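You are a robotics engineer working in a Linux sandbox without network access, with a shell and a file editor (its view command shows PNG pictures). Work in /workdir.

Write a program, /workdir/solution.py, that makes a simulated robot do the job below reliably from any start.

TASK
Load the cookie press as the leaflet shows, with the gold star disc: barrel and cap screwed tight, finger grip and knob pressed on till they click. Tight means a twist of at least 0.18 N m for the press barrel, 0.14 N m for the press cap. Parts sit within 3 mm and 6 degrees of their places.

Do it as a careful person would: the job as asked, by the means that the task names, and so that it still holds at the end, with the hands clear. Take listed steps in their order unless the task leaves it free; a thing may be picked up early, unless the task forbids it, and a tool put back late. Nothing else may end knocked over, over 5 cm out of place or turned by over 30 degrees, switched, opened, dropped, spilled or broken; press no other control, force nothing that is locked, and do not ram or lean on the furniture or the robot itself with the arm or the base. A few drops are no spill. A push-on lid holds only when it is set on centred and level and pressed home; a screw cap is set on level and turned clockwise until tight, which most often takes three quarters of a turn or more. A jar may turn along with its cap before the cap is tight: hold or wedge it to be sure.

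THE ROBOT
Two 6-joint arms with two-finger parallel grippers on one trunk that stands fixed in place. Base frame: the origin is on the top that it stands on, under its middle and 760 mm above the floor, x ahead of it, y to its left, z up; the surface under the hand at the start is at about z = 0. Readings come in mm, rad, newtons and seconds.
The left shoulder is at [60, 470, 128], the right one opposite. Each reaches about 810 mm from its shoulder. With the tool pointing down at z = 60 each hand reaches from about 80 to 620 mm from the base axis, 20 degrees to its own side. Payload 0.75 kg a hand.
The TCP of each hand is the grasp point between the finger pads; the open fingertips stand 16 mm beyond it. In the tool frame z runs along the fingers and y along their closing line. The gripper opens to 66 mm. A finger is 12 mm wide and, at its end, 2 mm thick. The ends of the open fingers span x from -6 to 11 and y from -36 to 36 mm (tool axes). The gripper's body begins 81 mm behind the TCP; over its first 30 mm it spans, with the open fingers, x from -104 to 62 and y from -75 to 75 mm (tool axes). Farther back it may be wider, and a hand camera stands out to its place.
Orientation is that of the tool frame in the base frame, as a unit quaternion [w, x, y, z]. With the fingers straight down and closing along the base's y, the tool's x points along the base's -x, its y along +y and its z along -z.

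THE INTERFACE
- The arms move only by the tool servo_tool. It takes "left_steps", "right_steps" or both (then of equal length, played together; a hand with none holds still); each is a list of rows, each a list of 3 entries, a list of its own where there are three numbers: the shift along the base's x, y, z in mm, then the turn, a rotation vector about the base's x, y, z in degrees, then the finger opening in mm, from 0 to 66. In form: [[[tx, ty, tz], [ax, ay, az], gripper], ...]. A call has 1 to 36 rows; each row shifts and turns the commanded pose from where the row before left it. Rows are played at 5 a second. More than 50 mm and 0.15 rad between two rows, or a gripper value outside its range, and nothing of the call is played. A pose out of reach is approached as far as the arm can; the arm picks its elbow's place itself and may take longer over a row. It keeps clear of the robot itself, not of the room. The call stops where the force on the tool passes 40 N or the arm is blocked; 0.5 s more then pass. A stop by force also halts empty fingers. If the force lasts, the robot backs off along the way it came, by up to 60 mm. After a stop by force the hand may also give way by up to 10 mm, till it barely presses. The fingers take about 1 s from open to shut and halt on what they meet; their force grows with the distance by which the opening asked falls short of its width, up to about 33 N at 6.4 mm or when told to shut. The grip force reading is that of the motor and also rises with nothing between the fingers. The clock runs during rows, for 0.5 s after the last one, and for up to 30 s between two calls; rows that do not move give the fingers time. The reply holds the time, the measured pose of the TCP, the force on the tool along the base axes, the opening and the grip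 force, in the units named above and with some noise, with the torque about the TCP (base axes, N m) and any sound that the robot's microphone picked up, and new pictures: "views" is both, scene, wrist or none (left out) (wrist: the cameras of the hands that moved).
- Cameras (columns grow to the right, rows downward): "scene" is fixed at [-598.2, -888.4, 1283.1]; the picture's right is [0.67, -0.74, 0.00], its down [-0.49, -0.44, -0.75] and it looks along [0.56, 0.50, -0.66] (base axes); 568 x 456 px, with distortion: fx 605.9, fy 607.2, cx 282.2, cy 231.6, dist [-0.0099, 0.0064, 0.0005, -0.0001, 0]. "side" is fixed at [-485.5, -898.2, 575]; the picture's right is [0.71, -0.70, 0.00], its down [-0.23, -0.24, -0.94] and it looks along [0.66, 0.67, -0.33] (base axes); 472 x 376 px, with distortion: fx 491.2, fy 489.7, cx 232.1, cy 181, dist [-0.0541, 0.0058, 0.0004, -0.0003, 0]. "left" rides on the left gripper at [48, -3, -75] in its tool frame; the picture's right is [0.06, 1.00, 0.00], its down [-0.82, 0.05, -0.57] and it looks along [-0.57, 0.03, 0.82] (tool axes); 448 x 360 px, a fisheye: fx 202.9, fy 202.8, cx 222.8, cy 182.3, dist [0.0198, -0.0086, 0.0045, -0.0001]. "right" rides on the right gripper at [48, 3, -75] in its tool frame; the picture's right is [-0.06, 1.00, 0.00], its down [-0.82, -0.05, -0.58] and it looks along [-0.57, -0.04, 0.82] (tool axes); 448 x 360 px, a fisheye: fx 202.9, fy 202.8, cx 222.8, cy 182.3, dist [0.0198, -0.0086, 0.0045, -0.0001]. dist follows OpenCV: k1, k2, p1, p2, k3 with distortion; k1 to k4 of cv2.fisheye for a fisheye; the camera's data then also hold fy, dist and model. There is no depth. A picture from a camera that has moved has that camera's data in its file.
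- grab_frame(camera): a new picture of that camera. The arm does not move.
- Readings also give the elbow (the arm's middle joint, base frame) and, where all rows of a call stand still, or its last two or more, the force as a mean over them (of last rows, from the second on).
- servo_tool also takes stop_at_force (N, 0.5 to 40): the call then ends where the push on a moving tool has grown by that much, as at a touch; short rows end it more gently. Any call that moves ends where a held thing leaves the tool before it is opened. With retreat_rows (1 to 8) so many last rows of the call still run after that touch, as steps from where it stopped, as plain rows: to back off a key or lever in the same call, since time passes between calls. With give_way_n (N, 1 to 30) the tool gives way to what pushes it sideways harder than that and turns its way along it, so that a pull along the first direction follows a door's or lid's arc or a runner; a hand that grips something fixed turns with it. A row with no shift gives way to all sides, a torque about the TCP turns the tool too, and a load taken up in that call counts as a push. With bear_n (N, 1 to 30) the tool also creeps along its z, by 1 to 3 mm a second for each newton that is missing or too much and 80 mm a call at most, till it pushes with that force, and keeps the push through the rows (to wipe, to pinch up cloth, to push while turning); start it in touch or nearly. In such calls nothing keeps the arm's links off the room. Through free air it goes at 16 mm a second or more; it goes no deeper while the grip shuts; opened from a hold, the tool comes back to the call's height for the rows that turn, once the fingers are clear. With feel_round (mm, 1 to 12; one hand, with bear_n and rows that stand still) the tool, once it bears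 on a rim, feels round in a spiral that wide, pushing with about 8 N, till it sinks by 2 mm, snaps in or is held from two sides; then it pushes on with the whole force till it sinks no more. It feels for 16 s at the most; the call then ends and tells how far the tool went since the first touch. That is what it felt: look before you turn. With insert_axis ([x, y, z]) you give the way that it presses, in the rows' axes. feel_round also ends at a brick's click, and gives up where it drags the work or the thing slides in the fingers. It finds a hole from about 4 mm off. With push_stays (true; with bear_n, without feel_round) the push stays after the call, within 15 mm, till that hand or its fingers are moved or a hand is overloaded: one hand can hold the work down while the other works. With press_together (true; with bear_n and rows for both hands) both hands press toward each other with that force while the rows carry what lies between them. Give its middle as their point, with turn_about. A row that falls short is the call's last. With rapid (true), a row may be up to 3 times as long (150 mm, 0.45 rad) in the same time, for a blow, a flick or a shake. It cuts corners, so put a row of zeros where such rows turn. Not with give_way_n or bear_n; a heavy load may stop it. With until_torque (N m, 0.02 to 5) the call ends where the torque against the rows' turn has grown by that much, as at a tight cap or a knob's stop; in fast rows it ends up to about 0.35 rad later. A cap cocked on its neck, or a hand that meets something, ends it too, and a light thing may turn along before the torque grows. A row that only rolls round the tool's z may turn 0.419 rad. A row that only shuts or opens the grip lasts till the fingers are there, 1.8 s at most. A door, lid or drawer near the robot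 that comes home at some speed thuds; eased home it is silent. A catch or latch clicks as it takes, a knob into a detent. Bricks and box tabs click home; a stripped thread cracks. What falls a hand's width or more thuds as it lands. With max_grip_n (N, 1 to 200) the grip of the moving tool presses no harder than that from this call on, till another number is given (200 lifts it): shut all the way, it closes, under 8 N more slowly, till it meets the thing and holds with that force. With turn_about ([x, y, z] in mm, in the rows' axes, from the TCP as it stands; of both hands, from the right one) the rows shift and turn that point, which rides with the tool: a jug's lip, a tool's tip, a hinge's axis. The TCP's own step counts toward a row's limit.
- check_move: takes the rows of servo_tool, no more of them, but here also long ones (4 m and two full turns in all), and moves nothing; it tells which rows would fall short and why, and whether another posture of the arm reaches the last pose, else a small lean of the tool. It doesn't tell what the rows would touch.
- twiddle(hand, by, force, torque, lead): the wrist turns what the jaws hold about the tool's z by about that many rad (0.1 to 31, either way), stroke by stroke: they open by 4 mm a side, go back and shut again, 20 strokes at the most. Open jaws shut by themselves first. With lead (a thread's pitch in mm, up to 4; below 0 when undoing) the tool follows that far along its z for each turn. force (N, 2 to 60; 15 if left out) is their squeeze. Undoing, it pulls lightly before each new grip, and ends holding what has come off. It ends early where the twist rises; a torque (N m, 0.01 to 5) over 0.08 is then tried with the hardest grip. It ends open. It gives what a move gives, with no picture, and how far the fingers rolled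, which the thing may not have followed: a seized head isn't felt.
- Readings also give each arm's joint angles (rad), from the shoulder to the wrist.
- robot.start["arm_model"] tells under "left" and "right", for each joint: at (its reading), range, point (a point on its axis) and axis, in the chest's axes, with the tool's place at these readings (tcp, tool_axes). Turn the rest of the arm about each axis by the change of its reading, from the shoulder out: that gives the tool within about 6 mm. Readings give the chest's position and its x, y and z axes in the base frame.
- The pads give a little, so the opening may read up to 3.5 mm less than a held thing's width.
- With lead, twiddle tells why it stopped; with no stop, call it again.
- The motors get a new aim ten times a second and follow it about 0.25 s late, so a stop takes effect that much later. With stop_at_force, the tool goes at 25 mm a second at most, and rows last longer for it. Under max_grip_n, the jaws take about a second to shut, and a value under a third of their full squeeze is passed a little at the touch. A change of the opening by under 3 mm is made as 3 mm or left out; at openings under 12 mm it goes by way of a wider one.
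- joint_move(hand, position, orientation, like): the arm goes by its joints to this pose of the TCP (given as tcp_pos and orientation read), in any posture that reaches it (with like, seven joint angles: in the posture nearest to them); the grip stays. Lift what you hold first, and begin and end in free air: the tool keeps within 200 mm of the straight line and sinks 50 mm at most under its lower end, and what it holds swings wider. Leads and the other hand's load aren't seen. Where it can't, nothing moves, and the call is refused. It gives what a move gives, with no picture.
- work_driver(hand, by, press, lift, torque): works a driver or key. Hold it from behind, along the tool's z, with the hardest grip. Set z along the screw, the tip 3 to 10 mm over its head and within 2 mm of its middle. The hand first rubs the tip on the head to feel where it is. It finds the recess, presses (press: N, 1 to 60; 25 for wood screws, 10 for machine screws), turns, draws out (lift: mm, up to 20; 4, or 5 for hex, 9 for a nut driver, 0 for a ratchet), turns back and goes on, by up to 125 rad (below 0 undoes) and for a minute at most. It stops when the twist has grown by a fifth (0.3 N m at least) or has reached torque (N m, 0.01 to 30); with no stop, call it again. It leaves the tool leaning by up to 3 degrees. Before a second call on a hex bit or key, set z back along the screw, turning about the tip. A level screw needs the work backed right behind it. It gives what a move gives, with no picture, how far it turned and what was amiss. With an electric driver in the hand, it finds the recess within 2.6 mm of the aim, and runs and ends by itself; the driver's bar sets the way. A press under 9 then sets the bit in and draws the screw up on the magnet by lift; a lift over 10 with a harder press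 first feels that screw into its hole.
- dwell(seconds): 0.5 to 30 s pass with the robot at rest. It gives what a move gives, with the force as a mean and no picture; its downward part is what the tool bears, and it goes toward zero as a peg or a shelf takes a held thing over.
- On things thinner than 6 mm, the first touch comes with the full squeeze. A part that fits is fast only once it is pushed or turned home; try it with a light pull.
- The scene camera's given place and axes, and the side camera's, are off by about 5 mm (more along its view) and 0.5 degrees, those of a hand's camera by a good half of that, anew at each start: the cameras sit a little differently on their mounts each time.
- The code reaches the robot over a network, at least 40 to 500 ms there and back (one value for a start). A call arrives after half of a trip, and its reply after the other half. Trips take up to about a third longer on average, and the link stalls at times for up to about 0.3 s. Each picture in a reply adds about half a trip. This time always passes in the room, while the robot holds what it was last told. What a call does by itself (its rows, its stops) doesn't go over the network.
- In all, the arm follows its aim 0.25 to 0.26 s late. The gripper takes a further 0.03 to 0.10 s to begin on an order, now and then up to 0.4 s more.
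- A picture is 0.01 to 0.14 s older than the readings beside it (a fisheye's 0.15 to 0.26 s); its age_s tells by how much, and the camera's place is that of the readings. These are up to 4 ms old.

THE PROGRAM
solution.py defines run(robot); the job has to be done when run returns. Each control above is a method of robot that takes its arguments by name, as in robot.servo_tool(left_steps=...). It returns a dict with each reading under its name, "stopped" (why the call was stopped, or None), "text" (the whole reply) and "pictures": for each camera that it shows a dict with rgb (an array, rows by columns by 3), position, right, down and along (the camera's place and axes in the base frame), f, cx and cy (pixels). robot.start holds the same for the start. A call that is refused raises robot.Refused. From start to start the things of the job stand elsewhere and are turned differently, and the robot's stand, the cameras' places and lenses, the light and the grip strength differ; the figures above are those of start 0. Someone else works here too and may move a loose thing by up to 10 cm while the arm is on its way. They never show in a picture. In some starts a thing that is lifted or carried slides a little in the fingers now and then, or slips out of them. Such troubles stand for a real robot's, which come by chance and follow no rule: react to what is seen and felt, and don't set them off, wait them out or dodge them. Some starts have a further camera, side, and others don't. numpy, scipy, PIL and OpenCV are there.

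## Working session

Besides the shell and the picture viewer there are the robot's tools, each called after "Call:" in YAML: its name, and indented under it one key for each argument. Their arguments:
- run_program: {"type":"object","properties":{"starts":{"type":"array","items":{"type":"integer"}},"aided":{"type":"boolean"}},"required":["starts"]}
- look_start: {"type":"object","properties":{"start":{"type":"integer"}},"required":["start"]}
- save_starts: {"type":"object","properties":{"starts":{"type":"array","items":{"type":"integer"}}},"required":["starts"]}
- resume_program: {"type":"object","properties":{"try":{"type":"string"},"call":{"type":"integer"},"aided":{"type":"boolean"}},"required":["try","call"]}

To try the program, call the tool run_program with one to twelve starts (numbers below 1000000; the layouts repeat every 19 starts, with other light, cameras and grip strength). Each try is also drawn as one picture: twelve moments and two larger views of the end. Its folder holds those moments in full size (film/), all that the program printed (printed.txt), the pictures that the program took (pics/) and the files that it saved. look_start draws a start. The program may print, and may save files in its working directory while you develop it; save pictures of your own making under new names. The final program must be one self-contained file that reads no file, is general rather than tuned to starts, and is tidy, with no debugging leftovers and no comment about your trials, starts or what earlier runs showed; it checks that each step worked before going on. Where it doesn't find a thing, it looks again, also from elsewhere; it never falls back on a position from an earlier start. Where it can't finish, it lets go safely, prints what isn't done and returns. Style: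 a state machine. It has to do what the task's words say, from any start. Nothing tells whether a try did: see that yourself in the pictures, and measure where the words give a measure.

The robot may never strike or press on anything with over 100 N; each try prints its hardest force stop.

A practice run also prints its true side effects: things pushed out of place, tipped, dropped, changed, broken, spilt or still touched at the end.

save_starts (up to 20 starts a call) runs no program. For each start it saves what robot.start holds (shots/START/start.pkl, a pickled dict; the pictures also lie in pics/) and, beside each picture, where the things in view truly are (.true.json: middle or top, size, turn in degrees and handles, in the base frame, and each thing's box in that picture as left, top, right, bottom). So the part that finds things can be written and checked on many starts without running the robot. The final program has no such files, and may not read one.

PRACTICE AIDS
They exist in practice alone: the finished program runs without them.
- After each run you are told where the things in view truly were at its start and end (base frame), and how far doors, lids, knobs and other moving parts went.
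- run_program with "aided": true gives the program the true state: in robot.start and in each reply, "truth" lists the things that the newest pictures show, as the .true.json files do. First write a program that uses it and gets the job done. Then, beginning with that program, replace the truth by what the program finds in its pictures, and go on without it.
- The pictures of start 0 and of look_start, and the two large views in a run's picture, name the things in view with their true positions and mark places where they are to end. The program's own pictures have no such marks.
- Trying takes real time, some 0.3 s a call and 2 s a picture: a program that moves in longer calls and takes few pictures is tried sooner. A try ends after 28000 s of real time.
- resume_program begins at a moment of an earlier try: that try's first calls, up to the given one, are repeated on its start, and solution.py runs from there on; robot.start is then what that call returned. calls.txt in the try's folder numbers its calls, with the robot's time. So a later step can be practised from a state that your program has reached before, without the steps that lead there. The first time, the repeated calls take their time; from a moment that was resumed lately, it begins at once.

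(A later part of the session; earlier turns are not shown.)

Call:
run_program:
  starts: [95,96,98,100,102,104,107,108,110,111,112,113]
  aided: true

```text
start 95: the program ran to its end; ended at 1690 s after 981 calls; force stops 0; side effects: none; picture: runs/024_start95/film.png
truly, at the start (base frame, mm): cookie press foot middle [212.0, 17.0, 26.0], turned -97.0 degrees; star disc middle [161.0, 125.0, 21.0], turned -97.0 degrees; dough log middle [288.0, 209.0, 51.0], turned -97.0 degrees; press plunger middle [276.0, -117.0, 66.0], turned -97.0 degrees; press barrel middle [307.0, 121.0, 70.0], turned -97.0 degrees; press cap middle [149.0, -85.0, 26.0], turned -97.0 degrees; finger grip middle [317.0, 4.0, 18.0], turned -97.0 degrees; plunger knob middle [226.0, -191.0, 28.0], turned -97.0 degrees; wire bail middle [402.0, 380.0, 299.0], turned to 0.1 degrees (shut 0.0, open 115.0); bottle stopper middle [402.0, 380.0, 305.0], turned 15.0 degrees; glass water bottle middle [402.0, 380.0, 153.0], turned 15.0 degrees; baking board middle [232.0, 15.0, 10.0], turned -97.0 degrees; glass globe vase middle [568.0, 325.0, 122.0], turned -5.0 degrees; clover disc middle [172.0, 214.0, 21.0], turned -97.0 degrees; orange half middle [260.0, -350.0, 28.0], turned -5.0 degrees; orange half middle [317.0, -390.0, 28.0], turned -5.0 degrees
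truly, at the end (base frame, mm): cookie press foot middle [200.0, 31.0, 26.0], turned -147.0 degrees; star disc middle [202.0, 31.0, 25.0], turned 173.0 degrees; dough log middle [201.0, 32.0, 65.0], turned -114.0 degrees; press plunger middle [200.0, 30.0, 158.0], turned -101.0 degrees; press barrel middle [200.0, 31.0, 83.0], turned -10.0 degrees; press cap middle [200.0, 31.0, 143.0], turned -85.0 degrees; finger grip middle [200.0, 31.0, 151.0], turned -57.0 degrees; plunger knob middle [200.0, 30.0, 216.0], turned -105.0 degrees; orange half middle [253.0, -419.0, 28.0], turned -5.0 degrees; orange half middle [317.0, -390.0, 28.0], turned -5.0 degrees; orange half middle [260.0, -350.0, 28.0], turned -5.0 degrees; fruit plate middle [276.0, -386.0, 11.0], turned -5.0 degrees; bottle stopper middle [402.0, 380.0, 305.0], turned 15.0 degrees; cup of rice middle [271.0, -557.0, 26.0], turned -5.0 degrees; clover disc middle [173.0, 214.0, 21.0], turned -97.0 degrees; baking board middle [232.0, 15.0, 10.0], turned -97.0 degrees
truly, parts that move: wire bail turns from 0 (shut) to 115 (open) degrees: 0.1 at the start, 0.1 to 0.1 on the way, 0.1 at the end
187 Setback: the dough isn't where it was.
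216 INJECT dough
219 Setback: the dough fell out of the fingers.
589 INJECT knob
592 Setback: the knob fell out of the fingers.
622 INJECT knob
625 Setback: the knob fell out of the fingers.
646 Setback: the knob isn't where it was.
830 INJECT knob
833 Setback: the knob fell out of the fingers.

start 96: the program ran to its end; ended at 1538 s after 943 calls; force stops 0; side effects: none; picture: runs/024_start96/film.png
truly, at the start (base frame, mm): cookie press foot middle [211.0, 62.0, 26.0], turned -80.0 degrees; star disc middle [130.0, 149.0, 21.0], turned -80.0 degrees; dough log middle [227.0, 267.0, 51.0], turned -80.0 degrees; press plunger middle [310.0, -48.0, 66.0], turned -80.0 degrees; press barrel middle [270.0, 188.0, 70.0], turned -80.0 degrees; press cap middle [180.0, -55.0, 26.0], turned -80.0 degrees; finger grip middle [314.0, 79.0, 18.0], turned -80.0 degrees; plunger knob middle [284.0, -134.0, 28.0], turned -80.0 degrees; wire bail middle [306.0, 452.0, 299.0], turned to 0.1 degrees (shut 0.0, open 115.0); bottle stopper middle [306.0, 452.0, 305.0], turned 27.0 degrees; glass water bottle middle [306.0, 452.0, 153.0], turned 27.0 degrees; beach stone middle [482.0, 391.0, 162.0], turned 117.0 degrees; beach stone middle [484.0, 421.0, 145.0], turned -97.0 degrees; beach stone middle [522.0, 487.0, 152.0], turned -161.0 degrees; glass globe vase middle [481.0, 435.0, 122.0], turned 8.0 degrees; beach stone middle [528.0, 392.0, 156.0], turned 80.0 degrees
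truly, at the end (base frame, mm): cookie press foot middle [203.0, 76.0, 26.0], turned -129.0 degrees; star disc middle [202.0, 77.0, 25.0], turned -177.0 degrees; dough log middle [204.0, 78.0, 65.0], turned -107.0 degrees; press plunger middle [202.0, 77.0, 158.0], turned -99.0 degrees; press barrel middle [203.0, 76.0, 83.0], turned -6.0 degrees; press cap middle [203.0, 76.0, 143.0], turned 39.0 degrees; finger grip middle [203.0, 76.0, 151.0], turned -56.0 degrees; plunger knob middle [202.0, 77.0, 216.0], turned -134.0 degrees; orange half middle [350.0, -362.0, 28.0], turned 8.0 degrees; orange half middle [340.0, -293.0, 28.0], turned 9.0 degrees; cup of rice middle [400.0, -491.0, 26.0], turned 8.0 degrees; bottle stopper middle [306.0, 452.0, 305.0], turned 27.0 degrees; wire bail middle [306.0, 452.0, 299.0], turned to 0.1 degrees (shut 0.0, open 115.0); fruit plate middle [365.0, -325.0, 11.0], turned 8.0 degrees; orange half middle [405.0, -319.0, 28.0], turned 8.0 degrees; clover disc middle [115.0, 238.0, 21.0], turned -80.0 degrees
truly, parts that move: wire bail turns from 0 (shut) to 115 (open) degrees: 0.1 at the start, 0.1 to 0.1 on the way, 0.1 at the end
203 INJECT dough
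206 Setback: the dough fell out of the fingers.
569 INJECT knob
572 Setback: the knob fell out of the fingers.
704 INJECT knob
707 Setback: the knob fell out of the fingers.
736 INJECT knob
739 Setback: the knob fell out of the fingers.

start 98: the program ran to its end; ended at 1674 s after 1056 calls; force stops 0; side effects: none; picture: runs/024_start98/film.png
truly, at the start (base frame, mm): cookie press foot middle [188.0, 47.0, 26.0], turned -85.0 degrees; star disc middle [116.0, 141.0, 21.0], turned -85.0 degrees; dough log middle [222.0, 250.0, 51.0], turned -85.0 degrees; press plunger middle [278.0, -72.0, 66.0], turned -85.0 degrees; press barrel middle [259.0, 168.0, 70.0], turned -85.0 degrees; press cap middle [147.0, -67.0, 26.0], turned -85.0 degrees; finger grip middle [293.0, 55.0, 18.0], turned -85.0 degrees; plunger knob middle [244.0, -154.0, 28.0], turned -85.0 degrees; bottle stopper middle [308.0, 406.0, 305.0], turned 24.0 degrees; wire bail middle [308.0, 406.0, 299.0], turned to 0.0 degrees (shut 0.0, open 115.0); baking board middle [208.0, 48.0, 10.0], turned -85.0 degrees; beach stone middle [450.0, 378.0, 162.0], turned 50.0 degrees; beach stone middle [479.0, 334.0, 162.0], turned 113.0 degrees; glass water bottle middle [308.0, 406.0, 153.0], turned 24.0 degrees; beach stone middle [447.0, 424.0, 160.0], turned -147.0 degrees; beach stone middle [483.0, 364.0, 145.0], turned -101.0 degrees
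truly, at the end (base frame, mm): cookie press foot middle [186.0, 58.0, 26.0], turned -100.0 degrees; star disc middle [186.0, 57.0, 25.0], turned -151.0 degrees; dough log middle [184.0, 60.0, 65.0], turned 38.0 degrees; press plunger middle [186.0, 59.0, 158.0], turned -92.0 degrees; press barrel middle [186.0, 58.0, 83.0], turned 36.0 degrees; press cap middle [186.0, 58.0, 143.0], turned 53.0 degrees; finger grip middle [186.0, 58.0, 151.0], turned -56.0 degrees; plunger knob middle [186.0, 59.0, 216.0], turned -102.0 degrees; orange half middle [292.0, -407.0, 28.0], turned 4.0 degrees; orange half middle [287.0, -338.0, 28.0], turned 4.0 degrees; orange half middle [350.0, -368.0, 28.0], turned 4.0 degrees; fruit plate middle [310.0, -371.0, 11.0], turned 4.0 degrees; bottle stopper middle [308.0, 406.0, 305.0], turned 24.0 degrees; cup of rice middle [332.0, -540.0, 26.0], turned 4.0 degrees; clover disc middle [109.0, 231.0, 21.0], turned -85.0 degrees; glass water bottle middle [308.0, 406.0, 153.0], turned 24.0 degrees
truly, parts that move: wire bail turns from 0 (shut) to 115 (open) degrees: 0 at the start, 0 to 0 on the way, 0 at the end
202 INJECT dough
205 Setback: the dough fell out of the fingers.
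663 INJECT knob
666 Setback: the knob fell out of the fingers.
907 INJECT knob
910 Setback: the knob fell out of the fingers.
941 INJECT knob
944 Setback: the knob fell out of the fingers.
959 Setback: the knob isn't where it seemed to be.

start 100: the program ran to its end; ended at 1377 s after 959 calls; force stops 0; side effects: none; picture: runs/024_start100/film.png
truly, at the start (base frame, mm): cookie press foot middle [222.0, 36.0, 26.0], turned -100.0 degrees; star disc middle [176.0, 146.0, 21.0], turned -100.0 degrees; dough log middle [307.0, 224.0, 51.0], turned -100.0 degrees; press plunger middle [279.0, -101.0, 66.0], turned -100.0 degrees; press barrel middle [321.0, 135.0, 70.0], turned -100.0 degrees; press cap middle [154.0, -64.0, 26.0], turned -100.0 degrees; finger grip middle [326.0, 17.0, 18.0], turned -100.0 degrees; plunger knob middle [225.0, -173.0, 28.0], turned -100.0 degrees; wire bail middle [421.0, 384.0, 299.0], turned to 0.0 degrees (shut 0.0, open 115.0); bottle stopper middle [421.0, 384.0, 305.0], turned 13.0 degrees; glass water bottle middle [421.0, 384.0, 153.0], turned 13.0 degrees; baking board middle [242.0, 32.0, 10.0], turned -100.0 degrees; clover disc middle [192.0, 234.0, 21.0], turned -100.0 degrees; glass globe vase middle [584.0, 323.0, 122.0], turned -7.0 degrees; beach stone middle [638.0, 362.0, 152.0], turned -176.0 degrees; orange half middle [254.0, -341.0, 28.0], turned -7.0 degrees
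truly, at the end (base frame, mm): cookie press foot middle [210.0, 49.0, 26.0], turned -158.0 degrees; star disc middle [210.0, 50.0, 25.0], turned 162.0 degrees; dough log middle [209.0, 50.0, 65.0], turned -132.0 degrees; press plunger middle [209.0, 50.0, 158.0], turned -102.0 degrees; press barrel middle [210.0, 49.0, 83.0], turned -23.0 degrees; press cap middle [210.0, 49.0, 143.0], turned 35.0 degrees; finger grip middle [210.0, 49.0, 151.0], turned -45.0 degrees; plunger knob middle [209.0, 50.0, 216.0], turned 61.0 degrees; orange half middle [245.0, -410.0, 28.0], turned -7.0 degrees; orange half middle [310.0, -383.0, 28.0], turned -7.0 degrees; orange half middle [254.0, -341.0, 28.0], turned -7.0 degrees; fruit plate middle [270.0, -378.0, 11.0], turned -7.0 degrees; cup of rice middle [258.0, -548.0, 26.0], turned -7.0 degrees; clover disc middle [192.0, 234.0, 21.0], turned -100.0 degrees; glass water bottle middle [421.0, 384.0, 153.0], turned 13.0 degrees; baking board middle [242.0, 32.0, 10.0], turned -100.0 degrees
truly, parts that move: wire bail turns from 0 (shut) to 115 (open) degrees: 0 at the start, 0 to 0 on the way, 0 at the end
193 INJECT dough
196 Setback: the dough fell out of the fingers.
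586 INJECT knob
589 Setback: the knob fell out of the fingers.
829 INJECT knob
832 Setback: the knob fell out of the fingers.
860 Setback: the left arm stopped in row 4 (left hand): the held thing left the tool; the commanded pose is now the measured one.

start 102: the program ran to its end; ended at 1529 s after 931 calls; force stops 0; side effects: none; picture: runs/024_start102/film.png
truly, at the start (base frame, mm): cookie press foot middle [209.0, 10.0, 26.0], turned -96.0 degrees; star disc middle [155.0, 116.0, 21.0], turned -96.0 degrees; dough log middle [281.0, 203.0, 51.0], turned -96.0 degrees; press plunger middle [274.0, -123.0, 66.0], turned -96.0 degrees; press barrel middle [301.0, 115.0, 70.0], turned -96.0 degrees; press cap middle [147.0, -94.0, 26.0], turned -96.0 degrees; finger grip middle [313.0, -2.0, 18.0], turned -96.0 degrees; plunger knob middle [226.0, -198.0, 28.0], turned -96.0 degrees; bottle stopper middle [396.0, 377.0, 305.0], turned 16.0 degrees; baking board middle [229.0, 8.0, 10.0], turned -96.0 degrees; glass water bottle middle [396.0, 377.0, 153.0], turned 16.0 degrees; clover disc middle [165.0, 206.0, 21.0], turned -96.0 degrees; beach stone middle [536.0, 374.0, 160.0], turned -156.0 degrees; glass globe vase middle [562.0, 324.0, 122.0], turned -4.0 degrees; beach stone middle [577.0, 393.0, 149.0], turned -56.0 degrees; beach stone middle [614.0, 366.0, 152.0], turned -173.0 degrees
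truly, at the end (base frame, mm): 
truly, parts that move: wire bail turns from 0 (shut) to 115 (open) degrees: 0 at the start, 0 to 0 on the way, 0 at the end
188 INJECT dough
191 Setback: the dough fell out of the fingers.
270 Setback: the left arm stopped in row 5 (left hand): the held thing left the tool; the commanded pose is now the measured one.
512 Setback: the left arm stopped in row 7 (left hand): the held thing left the tool; the commanded pose is now the measured one.
546 Setback: the left arm stopped in row 7 (left hand): the held thing left the tool; the commanded pose is now the measured one.
821 INJECT knob
824 Setback: the knob fell out of the fingers.
839 Setback: the knob isn't where it was.
858 Setback: the knob isn't where it was.
876 Setback: the knob isn't where it was.
893 Setback: the knob isn't where it was.
909 Setback: the knob isn't where it was.
926 Setback: the knob isn't where it was.
931 Not done: the knob isn't fitted.

start 104: the program ran to its end; ended at 1659 s after 1098 calls; force stops 0; side effects: none; picture: runs/024_start104/film.png
truly, at the start (base frame, mm): cookie press foot middle [223.0, 71.0, 26.0], turned -92.0 degrees; star disc middle [161.0, 173.0, 21.0], turned -92.0 degrees; dough log middle [279.0, 270.0, 51.0], turned -92.0 degrees; press plunger middle [300.0, -56.0, 66.0], turned -92.0 degrees; press barrel middle [306.0, 184.0, 70.0], turned -92.0 degrees; press cap middle [170.0, -37.0, 26.0], turned -92.0 degrees; finger grip middle [328.0, 68.0, 18.0], turned -92.0 degrees; plunger knob middle [258.0, -135.0, 28.0], turned -92.0 degrees; wire bail middle [367.0, 417.0, 299.0], turned to 0.0 degrees (shut 0.0, open 115.0); bottle stopper middle [367.0, 417.0, 305.0], turned 22.0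 degrees; cup of rice middle [348.0, -529.0, 26.0], turned 2.0 degrees; orange half middle [314.0, -395.0, 28.0], turned 2.0 degrees; orange half middle [374.0, -359.0, 28.0], turned 2.0 degrees; cream jug middle [510.0, -615.0, 73.0], turned -158.0 degrees; fruit plate middle [333.0, -360.0, 11.0], turned 2.0 degrees; glass water bottle middle [367.0, 417.0, 153.0], turned 22.0 degrees
truly, at the end (base frame, mm): cookie press foot middle [213.0, 94.0, 26.0], turned -135.0 degrees; star disc middle [212.0, 95.0, 25.0], turned -171.0 degrees; dough log middle [213.0, 93.0, 65.0], turned 74.0 degrees; press plunger middle [213.0, 94.0, 158.0], turned -110.0 degrees; press barrel middle [213.0, 94.0, 83.0], turned -1.0 degrees; press cap middle [213.0, 94.0, 143.0], turned 39.0 degrees; finger grip middle [213.0, 94.0, 151.0], turned 93.0 degrees; plunger knob middle [213.0, 94.0, 216.0], turned 89.0 degrees; orange half middle [314.0, -395.0, 28.0], turned 2.0 degrees; bottle stopper middle [367.0, 417.0, 305.0], turned 22.0 degrees; wire bail middle [367.0, 417.0, 299.0], turned to 0.0 degrees (shut 0.0, open 115.0); orange half middle [312.0, -325.0, 28.0], turned 2.0 degrees; fruit plate middle [333.0, -360.0, 11.0], turned 2.0 degrees; orange half middle [374.0, -359.0, 28.0], turned 2.0 degrees; cup of rice middle [348.0, -529.0, 26.0], turned 2.0 degrees; clover disc middle [164.0, 263.0, 21.0], turned -92.0 degrees
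truly, parts that move: wire bail turns from 0 (shut) to 115 (open) degrees: 0 at the start, 0 to 0 on the way, 0 at the end
195 INJECT dough
198 Setback: the dough fell out of the fingers.
672 INJECT knob
675 Setback: the knob fell out of the fingers.
763 INJECT knob
766 Setback: the knob fell out of the fingers.
794 INJECT knob
797 Setback: the knob fell out of the fingers.

start 107: the program ran to its end; ended at 1536 s after 1002 calls; force stops 0; side effects: none; picture: runs/024_start107/film.png
truly, at the start (base frame, mm): cookie press foot middle [200.0, 79.0, 26.0], turned -87.0 degrees; star disc middle [129.0, 175.0, 21.0], turned -87.0 degrees; dough log middle [238.0, 281.0, 51.0], turned -87.0 degrees; press plunger middle [287.0, -41.0, 66.0], turned -87.0 degrees; press barrel middle [273.0, 198.0, 70.0], turned -87.0 degrees; press cap middle [157.0, -34.0, 26.0], turned -87.0 degrees; finger grip middle [305.0, 85.0, 18.0], turned -87.0 degrees; plunger knob middle [252.0, -123.0, 28.0], turned -87.0 degrees; wire bail middle [349.0, 454.0, 299.0], turned to 0.0 degrees (shut 0.0, open 115.0); bottle stopper middle [349.0, 454.0, 305.0], turned 20.0 degrees; beach stone middle [488.0, 415.0, 162.0], turned 45.0 degrees; beach stone middle [488.0, 461.0, 160.0], turned -151.0 degrees; cream jug middle [458.0, -581.0, 73.0], turned -160.0 degrees; beach stone middle [513.0, 370.0, 162.0], turned 109.0 degrees; glass water bottle middle [349.0, 454.0, 153.0], turned 20.0 degrees; beach stone middle [520.0, 399.0, 145.0], turned -106.0 degrees
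truly, at the end (base frame, mm): cookie press foot middle [187.0, 83.0, 26.0], turned 180.0 degrees; dough log middle [187.0, 84.0, 65.0], turned -134.0 degrees; press plunger middle [187.0, 84.0, 158.0], turned -132.0 degrees; press barrel middle [187.0, 83.0, 83.0], turned -56.0 degrees; press cap middle [187.0, 83.0, 143.0], turned 22.0 degrees; finger grip middle [187.0, 83.0, 151.0], turned -59.0 degrees; plunger knob middle [187.0, 84.0, 216.0], turned -116.0 degrees; orange half middle [269.0, -355.0, 28.0], turned 0.0 degrees; cup of rice middle [298.0, -490.0, 26.0], turned 0.0 degrees; orange half middle [330.0, -320.0, 28.0], turned 0.0 degrees; fruit plate middle [289.0, -320.0, 11.0], turned 0.0 degrees; orange half middle [269.0, -285.0, 28.0], turned 0.0 degrees; bottle stopper middle [349.0, 454.0, 305.0], turned 20.0 degrees; wire bail middle [349.0, 454.0, 299.0], turned to 0.0 degrees (shut 0.0, open 115.0); clover disc middle [124.0, 264.0, 21.0], turned -87.0 degrees; walnut middle [256.0, -619.0, 23.0], turned -150.0 degrees
truly, parts that move: wire bail turns from 0 (shut) to 115 (open) degrees: 0 at the start, 0 to 0 on the way, 0 at the end
208 INJECT dough
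211 Setback: the dough fell out of the fingers.
587 INJECT knob
590 Setback: the knob fell out of the fingers.
672 INJECT knob
675 Setback: the knob fell out of the fingers.
810 INJECT knob
813 Setback: the knob fell out of the fingers.

start 108: the program ran to its end; ended at 2549 s after 1649 calls; force stops 0; side effects: none; picture: runs/024_start108/film.png
truly, at the start (base frame, mm): cookie press foot middle [212.0, 99.0, 26.0], turned -84.0 degrees; star disc middle [137.0, 191.0, 21.0], turned -84.0 degrees; dough log middle [241.0, 303.0, 51.0], turned -84.0 degrees; press plunger middle [304.0, -18.0, 66.0], turned -84.0 degrees; press barrel middle [280.0, 221.0, 70.0], turned -84.0 degrees; press cap middle [173.0, -16.0, 26.0], turned -84.0 degrees; finger grip middle [316.0, 109.0, 18.0], turned -84.0 degrees; plunger knob middle [272.0, -101.0, 28.0], turned -84.0 degrees; wire bail middle [315.0, 466.0, 299.0], turned to 0.0 degrees (shut 0.0, open 115.0); glass water bottle middle [315.0, 466.0, 153.0], turned 27.0 degrees; cup of rice middle [386.0, -477.0, 26.0], turned 7.0 degrees; cream jug middle [556.0, -547.0, 73.0], turned -153.0 degrees; orange half middle [339.0, -347.0, 28.0], turned 7.0 degrees; glass globe vase middle [489.0, 447.0, 122.0], turned 7.0 degrees; walnut middle [360.0, -610.0, 23.0], turned -143.0 degrees; walnut middle [398.0, -627.0, 23.0], turned 97.0 degrees
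truly, at the end (base frame, mm): cookie press foot middle [211.0, 119.0, 26.0], turned -121.0 degrees; star disc middle [211.0, 120.0, 25.0], turned -158.0 degrees; dough log middle [212.0, 121.0, 65.0], turned -155.0 degrees; press plunger middle [212.0, 119.0, 158.0], turned -87.0 degrees; press barrel middle [211.0, 119.0, 83.0], turned 15.0 degrees; press cap middle [211.0, 119.0, 143.0], turned 68.0 degrees; finger grip middle [211.0, 119.0, 151.0], turned 106.0 degrees; plunger knob middle [195.0, -43.0, 28.0], turned 34.0 degrees; orange half middle [339.0, -347.0, 28.0], turned 7.0 degrees; cup of rice middle [386.0, -477.0, 26.0], turned 7.0 degrees; orange half middle [331.0, -277.0, 28.0], turned 7.0 degrees; fruit plate middle [355.0, -310.0, 11.0], turned 7.0 degrees; orange half middle [395.0, -305.0, 28.0], turned 7.0 degrees; clover disc middle [128.0, 281.0, 21.0], turned -84.0 degrees; glass water bottle middle [314.0, 472.0, 153.0], turned 24.0 degrees; walnut middle [360.0, -610.0, 23.0], turned -143.0 degrees
truly, parts that move: wire bail turns from 0 (shut) to 115 (open) degrees: 0 at the start, 0 to 0.1 on the way, 0.1 at the end
190 INJECT dough
193 Setback: the dough fell out of the fingers.
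679 INJECT knob
682 Setback: the knob fell out of the fingers.
702 Setback: the knob isn't where it was.
837 INJECT knob
840 Setback: the knob fell out of the fingers.
978 INJECT knob
981 Setback: the knob fell out of the fingers.
1124 Setback: the right hand can't reach its goal.
1233 Setback: the right hand can't reach its goal.
1303 Setback: the right hand can't reach its goal.
1372 Setback: the right hand can't reach its goal.
1440 Setback: the right hand can't reach its goal.
1551 Setback: the right hand can't reach its goal.
1613 Setback: the right hand can't reach its goal.
1649 Not done: the knob isn't fitted.

start 110: the program ran to its end; ended at 1431 s after 838 calls; force stops 0; side effects: none; picture: runs/024_start110/film.png
truly, at the start (base frame, mm): cookie press foot middle [240.0, 93.0, 26.0], turned -99.0 degrees; star disc middle [192.0, 202.0, 21.0], turned -99.0 degrees; dough log middle [322.0, 282.0, 51.0], turned -99.0 degrees; press plunger middle [299.0, -43.0, 66.0], turned -99.0 degrees; press barrel middle [338.0, 194.0, 70.0], turned -99.0 degrees; press cap middle [173.0, -8.0, 26.0], turned -99.0 degrees; finger grip middle [344.0, 76.0, 18.0], turned -99.0 degrees; plunger knob middle [247.0, -116.0, 28.0], turned -99.0 degrees; bottle stopper middle [440.0, 458.0, 305.0], turned 12.0 degrees; wire bail middle [440.0, 458.0, 299.0], turned to 0.0 degrees (shut 0.0, open 115.0); cream jug middle [416.0, -583.0, 73.0], turned -168.0 degrees; cup of rice middle [269.0, -472.0, 26.0], turned -8.0 degrees; orange half middle [322.0, -308.0, 28.0], turned -8.0 degrees; glass water bottle middle [440.0, 458.0, 153.0], turned 12.0 degrees; orange half middle [257.0, -334.0, 28.0], turned -8.0 degrees; juice glass middle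 [547.0, -298.0, 54.0], turned -98.0 degrees
truly, at the end (base frame, mm): cookie press foot middle [226.0, 116.0, 26.0], turned 166.0 degrees; star disc middle [225.0, 116.0, 25.0], turned 138.0 degrees; dough log middle [225.0, 115.0, 65.0], turned 103.0 degrees; press plunger middle [225.0, 115.0, 158.0], turned -108.0 degrees; press barrel middle [226.0, 116.0, 83.0], turned -45.0 degrees; press cap middle [226.0, 116.0, 143.0], turned 36.0 degrees; finger grip middle [226.0, 116.0, 151.0], turned -75.0 degrees; plunger knob middle [45.0, -40.0, 18.0], turned 31.0 degrees; cup of rice middle [269.0, -472.0, 26.0], turned -8.0 degrees; orange half middle [257.0, -334.0, 28.0], turned -8.0 degrees; orange half middle [322.0, -308.0, 28.0], turned -8.0 degrees; fruit plate middle [282.0, -302.0, 11.0], turned -8.0 degrees; orange half middle [266.0, -265.0, 28.0], turned -7.0 degrees; wire bail middle [440.0, 458.0, 299.0], turned to 0.0 degrees (shut 0.0, open 115.0); bottle stopper middle [440.0, 458.0, 305.0], turned 12.0 degrees; clover disc middle [207.0, 291.0, 21.0], turned -99.0 degrees
truly, parts that move: wire bail turns from 0 (shut) to 115 (open) degrees: 0 at the start, 0 to 0 on the way, 0 at the end
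202 INJECT dough
205 Setback: the dough fell out of the fingers.
235 Setback: the left arm stopped in row 9 (left hand): the held thing left the tool; the commanded pose is now the measured one.
436 Setback: the left arm stopped in row 5 (left hand): the held thing left the tool; the commanded pose is now the measured one.
665 INJECT knob
668 Setback: the knob fell out of the fingers.
697 INJECT knob
700 Setback: the knob fell out of the fingers.
722 Setback: the knob is out of reach.
740 Setback: the knob is out of reach.
758 Setback: the knob is out of reach.
786 Setback: the knob is out of reach.
807 Setback: the knob isn't where it seemed to be.
820 Setback: the left arm fell short.
833 Setback: the knob isn't where it seemed to be.
838 Not done: the knob isn't fitted.

start 111: the program ran to its end; ended at 1561 s after 959 calls; force stops 0; side effects: none; picture: runs/024_start111/film.png
truly, at the start (base frame, mm): cookie press foot middle [250.0, 108.0, 26.0], turned -96.0 degrees; star disc middle [197.0, 215.0, 21.0], turned -96.0 degrees; dough log middle [322.0, 301.0, 51.0], turned -96.0 degrees; press plunger middle [316.0, -25.0, 66.0], turned -96.0 degrees; press barrel middle [343.0, 214.0, 70.0], turned -96.0 degrees; press cap middle [188.0, 4.0, 26.0], turned -96.0 degrees; finger grip middle [355.0, 96.0, 18.0], turned -96.0 degrees; plunger knob middle [267.0, -100.0, 28.0], turned -96.0 degrees; bottle stopper middle [435.0, 455.0, 305.0], turned 14.0 degrees; wire bail middle [435.0, 455.0, 299.0], turned to 0.0 degrees (shut 0.0, open 115.0); baking board middle [270.0, 106.0, 10.0], turned -96.0 degrees; glass water bottle middle [435.0, 455.0, 153.0], turned 14.0 degrees; beach stone middle [509.0, 369.0, 143.0], turned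 -46.0 degrees; beach stone middle [515.0, 435.0, 144.0], turned 87.0 degrees; beach stone middle [543.0, 423.0, 163.0], turned -175.0 degrees; beach stone middle [512.0, 402.0, 113.0], turned -96.0 degrees
truly, at the end (base frame, mm): cookie press foot middle [234.0, 112.0, 26.0], turned 92.0 degrees; star disc middle [233.0, 112.0, 25.0], turned 68.0 degrees; dough log middle [235.0, 114.0, 65.0], turned -91.0 degrees; press plunger middle [234.0, 113.0, 158.0], turned 146.0 degrees; press barrel middle [234.0, 112.0, 83.0], turned -119.0 degrees; press cap middle [234.0, 112.0, 143.0], turned -54.0 degrees; finger grip middle [234.0, 112.0, 151.0], turned -46.0 degrees; plunger knob middle [234.0, 113.0, 216.0], turned -166.0 degrees; orange half middle [270.0, -342.0, 28.0], turned -6.0 degrees; cup of rice middle [285.0, -479.0, 26.0], turned -6.0 degrees; orange half middle [335.0, -314.0, 28.0], turned -6.0 degrees; orange half middle [278.0, -272.0, 28.0], turned -6.0 degrees; fruit plate middle [294.0, -309.0, 11.0], turned -6.0 degrees; bottle stopper middle [435.0, 455.0, 305.0], turned 14.0 degrees; wire bail middle [435.0, 455.0, 299.0], turned to 0.0 degrees (shut 0.0, open 115.0); clover disc middle [207.0, 304.0, 21.0], turned -96.0 degrees
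truly, parts that move: wire bail turns from 0 (shut) to 115 (open) degrees: 0 at the start, 0 to 0 on the way, 0 at the end
201 INJECT dough
204 Setback: the dough fell out of the fingers.
623 INJECT knob
626 Setback: the knob fell out of the fingers.
772 INJECT knob
775 Setback: the knob fell out of the fingers.
860 INJECT knob
863 Setback: the knob fell out of the fingers.

start 112: the simulator could not run this start; take another

start 113: the program ran to its end; ended at 1610 s after 1045 calls; force stops 0; side effects: none; picture: runs/024_start113/film.png
truly, at the start (base frame, mm): cookie press foot middle [198.0, 115.0, 26.0], turned -87.0 degrees; star disc middle [128.0, 212.0, 21.0], turned -87.0 degrees; dough log middle [238.0, 318.0, 51.0], turned -87.0 degrees; press plunger middle [284.0, -6.0, 66.0], turned -87.0 degrees; press barrel middle [272.0, 234.0, 70.0], turned -87.0 degrees; press cap middle [153.0, 3.0, 26.0], turned -87.0 degrees; finger grip middle [303.0, 121.0, 18.0], turned -87.0 degrees; plunger knob middle [248.0, -87.0, 28.0], turned -87.0 degrees; wire bail middle [321.0, 475.0, 299.0], turned to 0.0 degrees (shut 0.0, open 115.0); bottle stopper middle [321.0, 475.0, 305.0], turned 24.0 degrees; beach stone middle [463.0, 445.0, 162.0], turned 49.0 degrees; beach stone middle [460.0, 491.0, 160.0], turned -147.0 degrees; beach stone middle [491.0, 401.0, 162.0], turned 113.0 degrees; glass water bottle middle [321.0, 475.0, 153.0], turned 24.0 degrees; beach stone middle [496.0, 431.0, 145.0], turned -102.0 degrees; beach stone middle [499.0, 516.0, 149.0], turned -48.0 degrees
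truly, at the end (base frame, mm): cookie press foot middle [190.0, 132.0, 26.0], turned -146.0 degrees; star disc middle [190.0, 133.0, 25.0], turned 163.0 degrees; dough log middle [189.0, 135.0, 65.0], turned -123.0 degrees; press plunger middle [190.0, 133.0, 158.0], turned -123.0 degrees; press barrel middle [190.0, 132.0, 83.0], turned -23.0 degrees; press cap middle [190.0, 132.0, 143.0], turned -142.0 degrees; finger grip middle [190.0, 132.0, 151.0], turned 105.0 degrees; plunger knob middle [190.0, 133.0, 216.0], turned -55.0 degrees; orange half middle [298.0, -338.0, 28.0], turned 4.0 degrees; cup of rice middle [337.0, -471.0, 26.0], turned 4.0 degrees; bottle stopper middle [321.0, 475.0, 305.0], turned 24.0 degrees; wire bail middle [321.0, 475.0, 299.0], turned to 0.0 degrees (shut 0.0, open 115.0); orange half middle [294.0, -269.0, 28.0], turned 4.0 degrees; fruit plate middle [316.0, -302.0, 11.0], turned 4.0 degrees; orange half middle [357.0, -300.0, 28.0], turned 4.0 degrees; clover disc middle [124.0, 302.0, 21.0], turned -87.0 degrees
truly, parts that move: wire bail turns from 0 (shut) to 115 (open) degrees: 0 at the start, 0 to 0 on the way, 0 at the end
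194 INJECT dough
197 Setback: the dough fell out of the fingers.
235 Setback: the left arm stopped in row 5 (left hand): the held thing left the tool; the commanded pose is now the measured one.
420 Setback: the cap isn't where it was.
448 Setback: the left arm stopped in row 5 (left hand): the held thing left the tool; the commanded pose is now the measured one.
716 INJECT knob
719 Setback: the knob fell out of the fingers.
855 INJECT knob
858 Setback: the knob fell out of the fingers.
889 INJECT knob
892 Setback: the knob fell out of the fingers.
```

```bash
cd /workdir; ls; cat build.sh; wc -l src/*; ls dev; ls runs 2>/dev/null | tail -15
```

```text
__pycache__
build.sh
dev
mont.py
pics
runs
shots
show.py
solution.py
src
start0
truth.py
v
#!/bin/bash
cd /workdir
if [ -z "$1" ]; then cat src/*.py > solution.py; else cat src/*.py dev/hook.py dev/$1.py > solution.py; if [ -z "$2" ]; then echo "RESUME = None" >> solution.py; else echo "RESUME = '$2'" >> solution.py; fi; fi
python3 -m py_compile solution.py && wc -l solution.py
  134 src/a_geometry.py
  174 src/b_shapes.py
  100 src/c_picture.py
  271 src/d_arm.py
  312 src/e_world.py
  179 src/f_search.py
  311 src/g_plan.py
  514 src/h_job.py
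 1995 total
base0.py
bias.py
bundle.py
cases.pkl
crop.py
dbg.sh
e1.py
e10.py
e11.py
e12.py
e13.py
e14.py
e2.py
e3.py
e4.py
e5.py
e6.py
e7.py
e8.py
e9.py
first.pkl
first.py
hook.py
insp.pkl
insp.py
kin.py
lay.pkl
lib.py
mkcases.py
mkinsp.py
p1.py
p10.py
p11.py
p2.py
p3.py
p4.py
p5.py
p6.py
p7.py
p8.py
p9.py
pics.py
poses0.pkl
poses1.pkl
raw.py
refilter.py
refind.py
replay.py
screws.py
sim.py
slides.py
slips.py
src_v1
src_v2
sub.py
t1.py
t10.py
t11.py
t12.py
t13.py
t14.py
t15.py
t16.py
t17.py
t18.py
t19.py
t2.py
t20.py
t21.py
t22.py
t23.py
t24.py
t25.py
t26.py
t27.py
t28.py
t29.py
t3.py
t30.py
t31.py
t32.py
t33.py
t34.py
t35.py
t36.py
t37.py
t38.py
t4.py
t5.py
t6.py
t7.py
t8.py
t9.py
trace.py
vis0.py
023_start89
023_start90
023_start92
023_start93
024_start100
024_start102
024_start104
024_start107
024_start108
024_start110
024_start111
024_start113
024_start95
024_start96
024_start98
```

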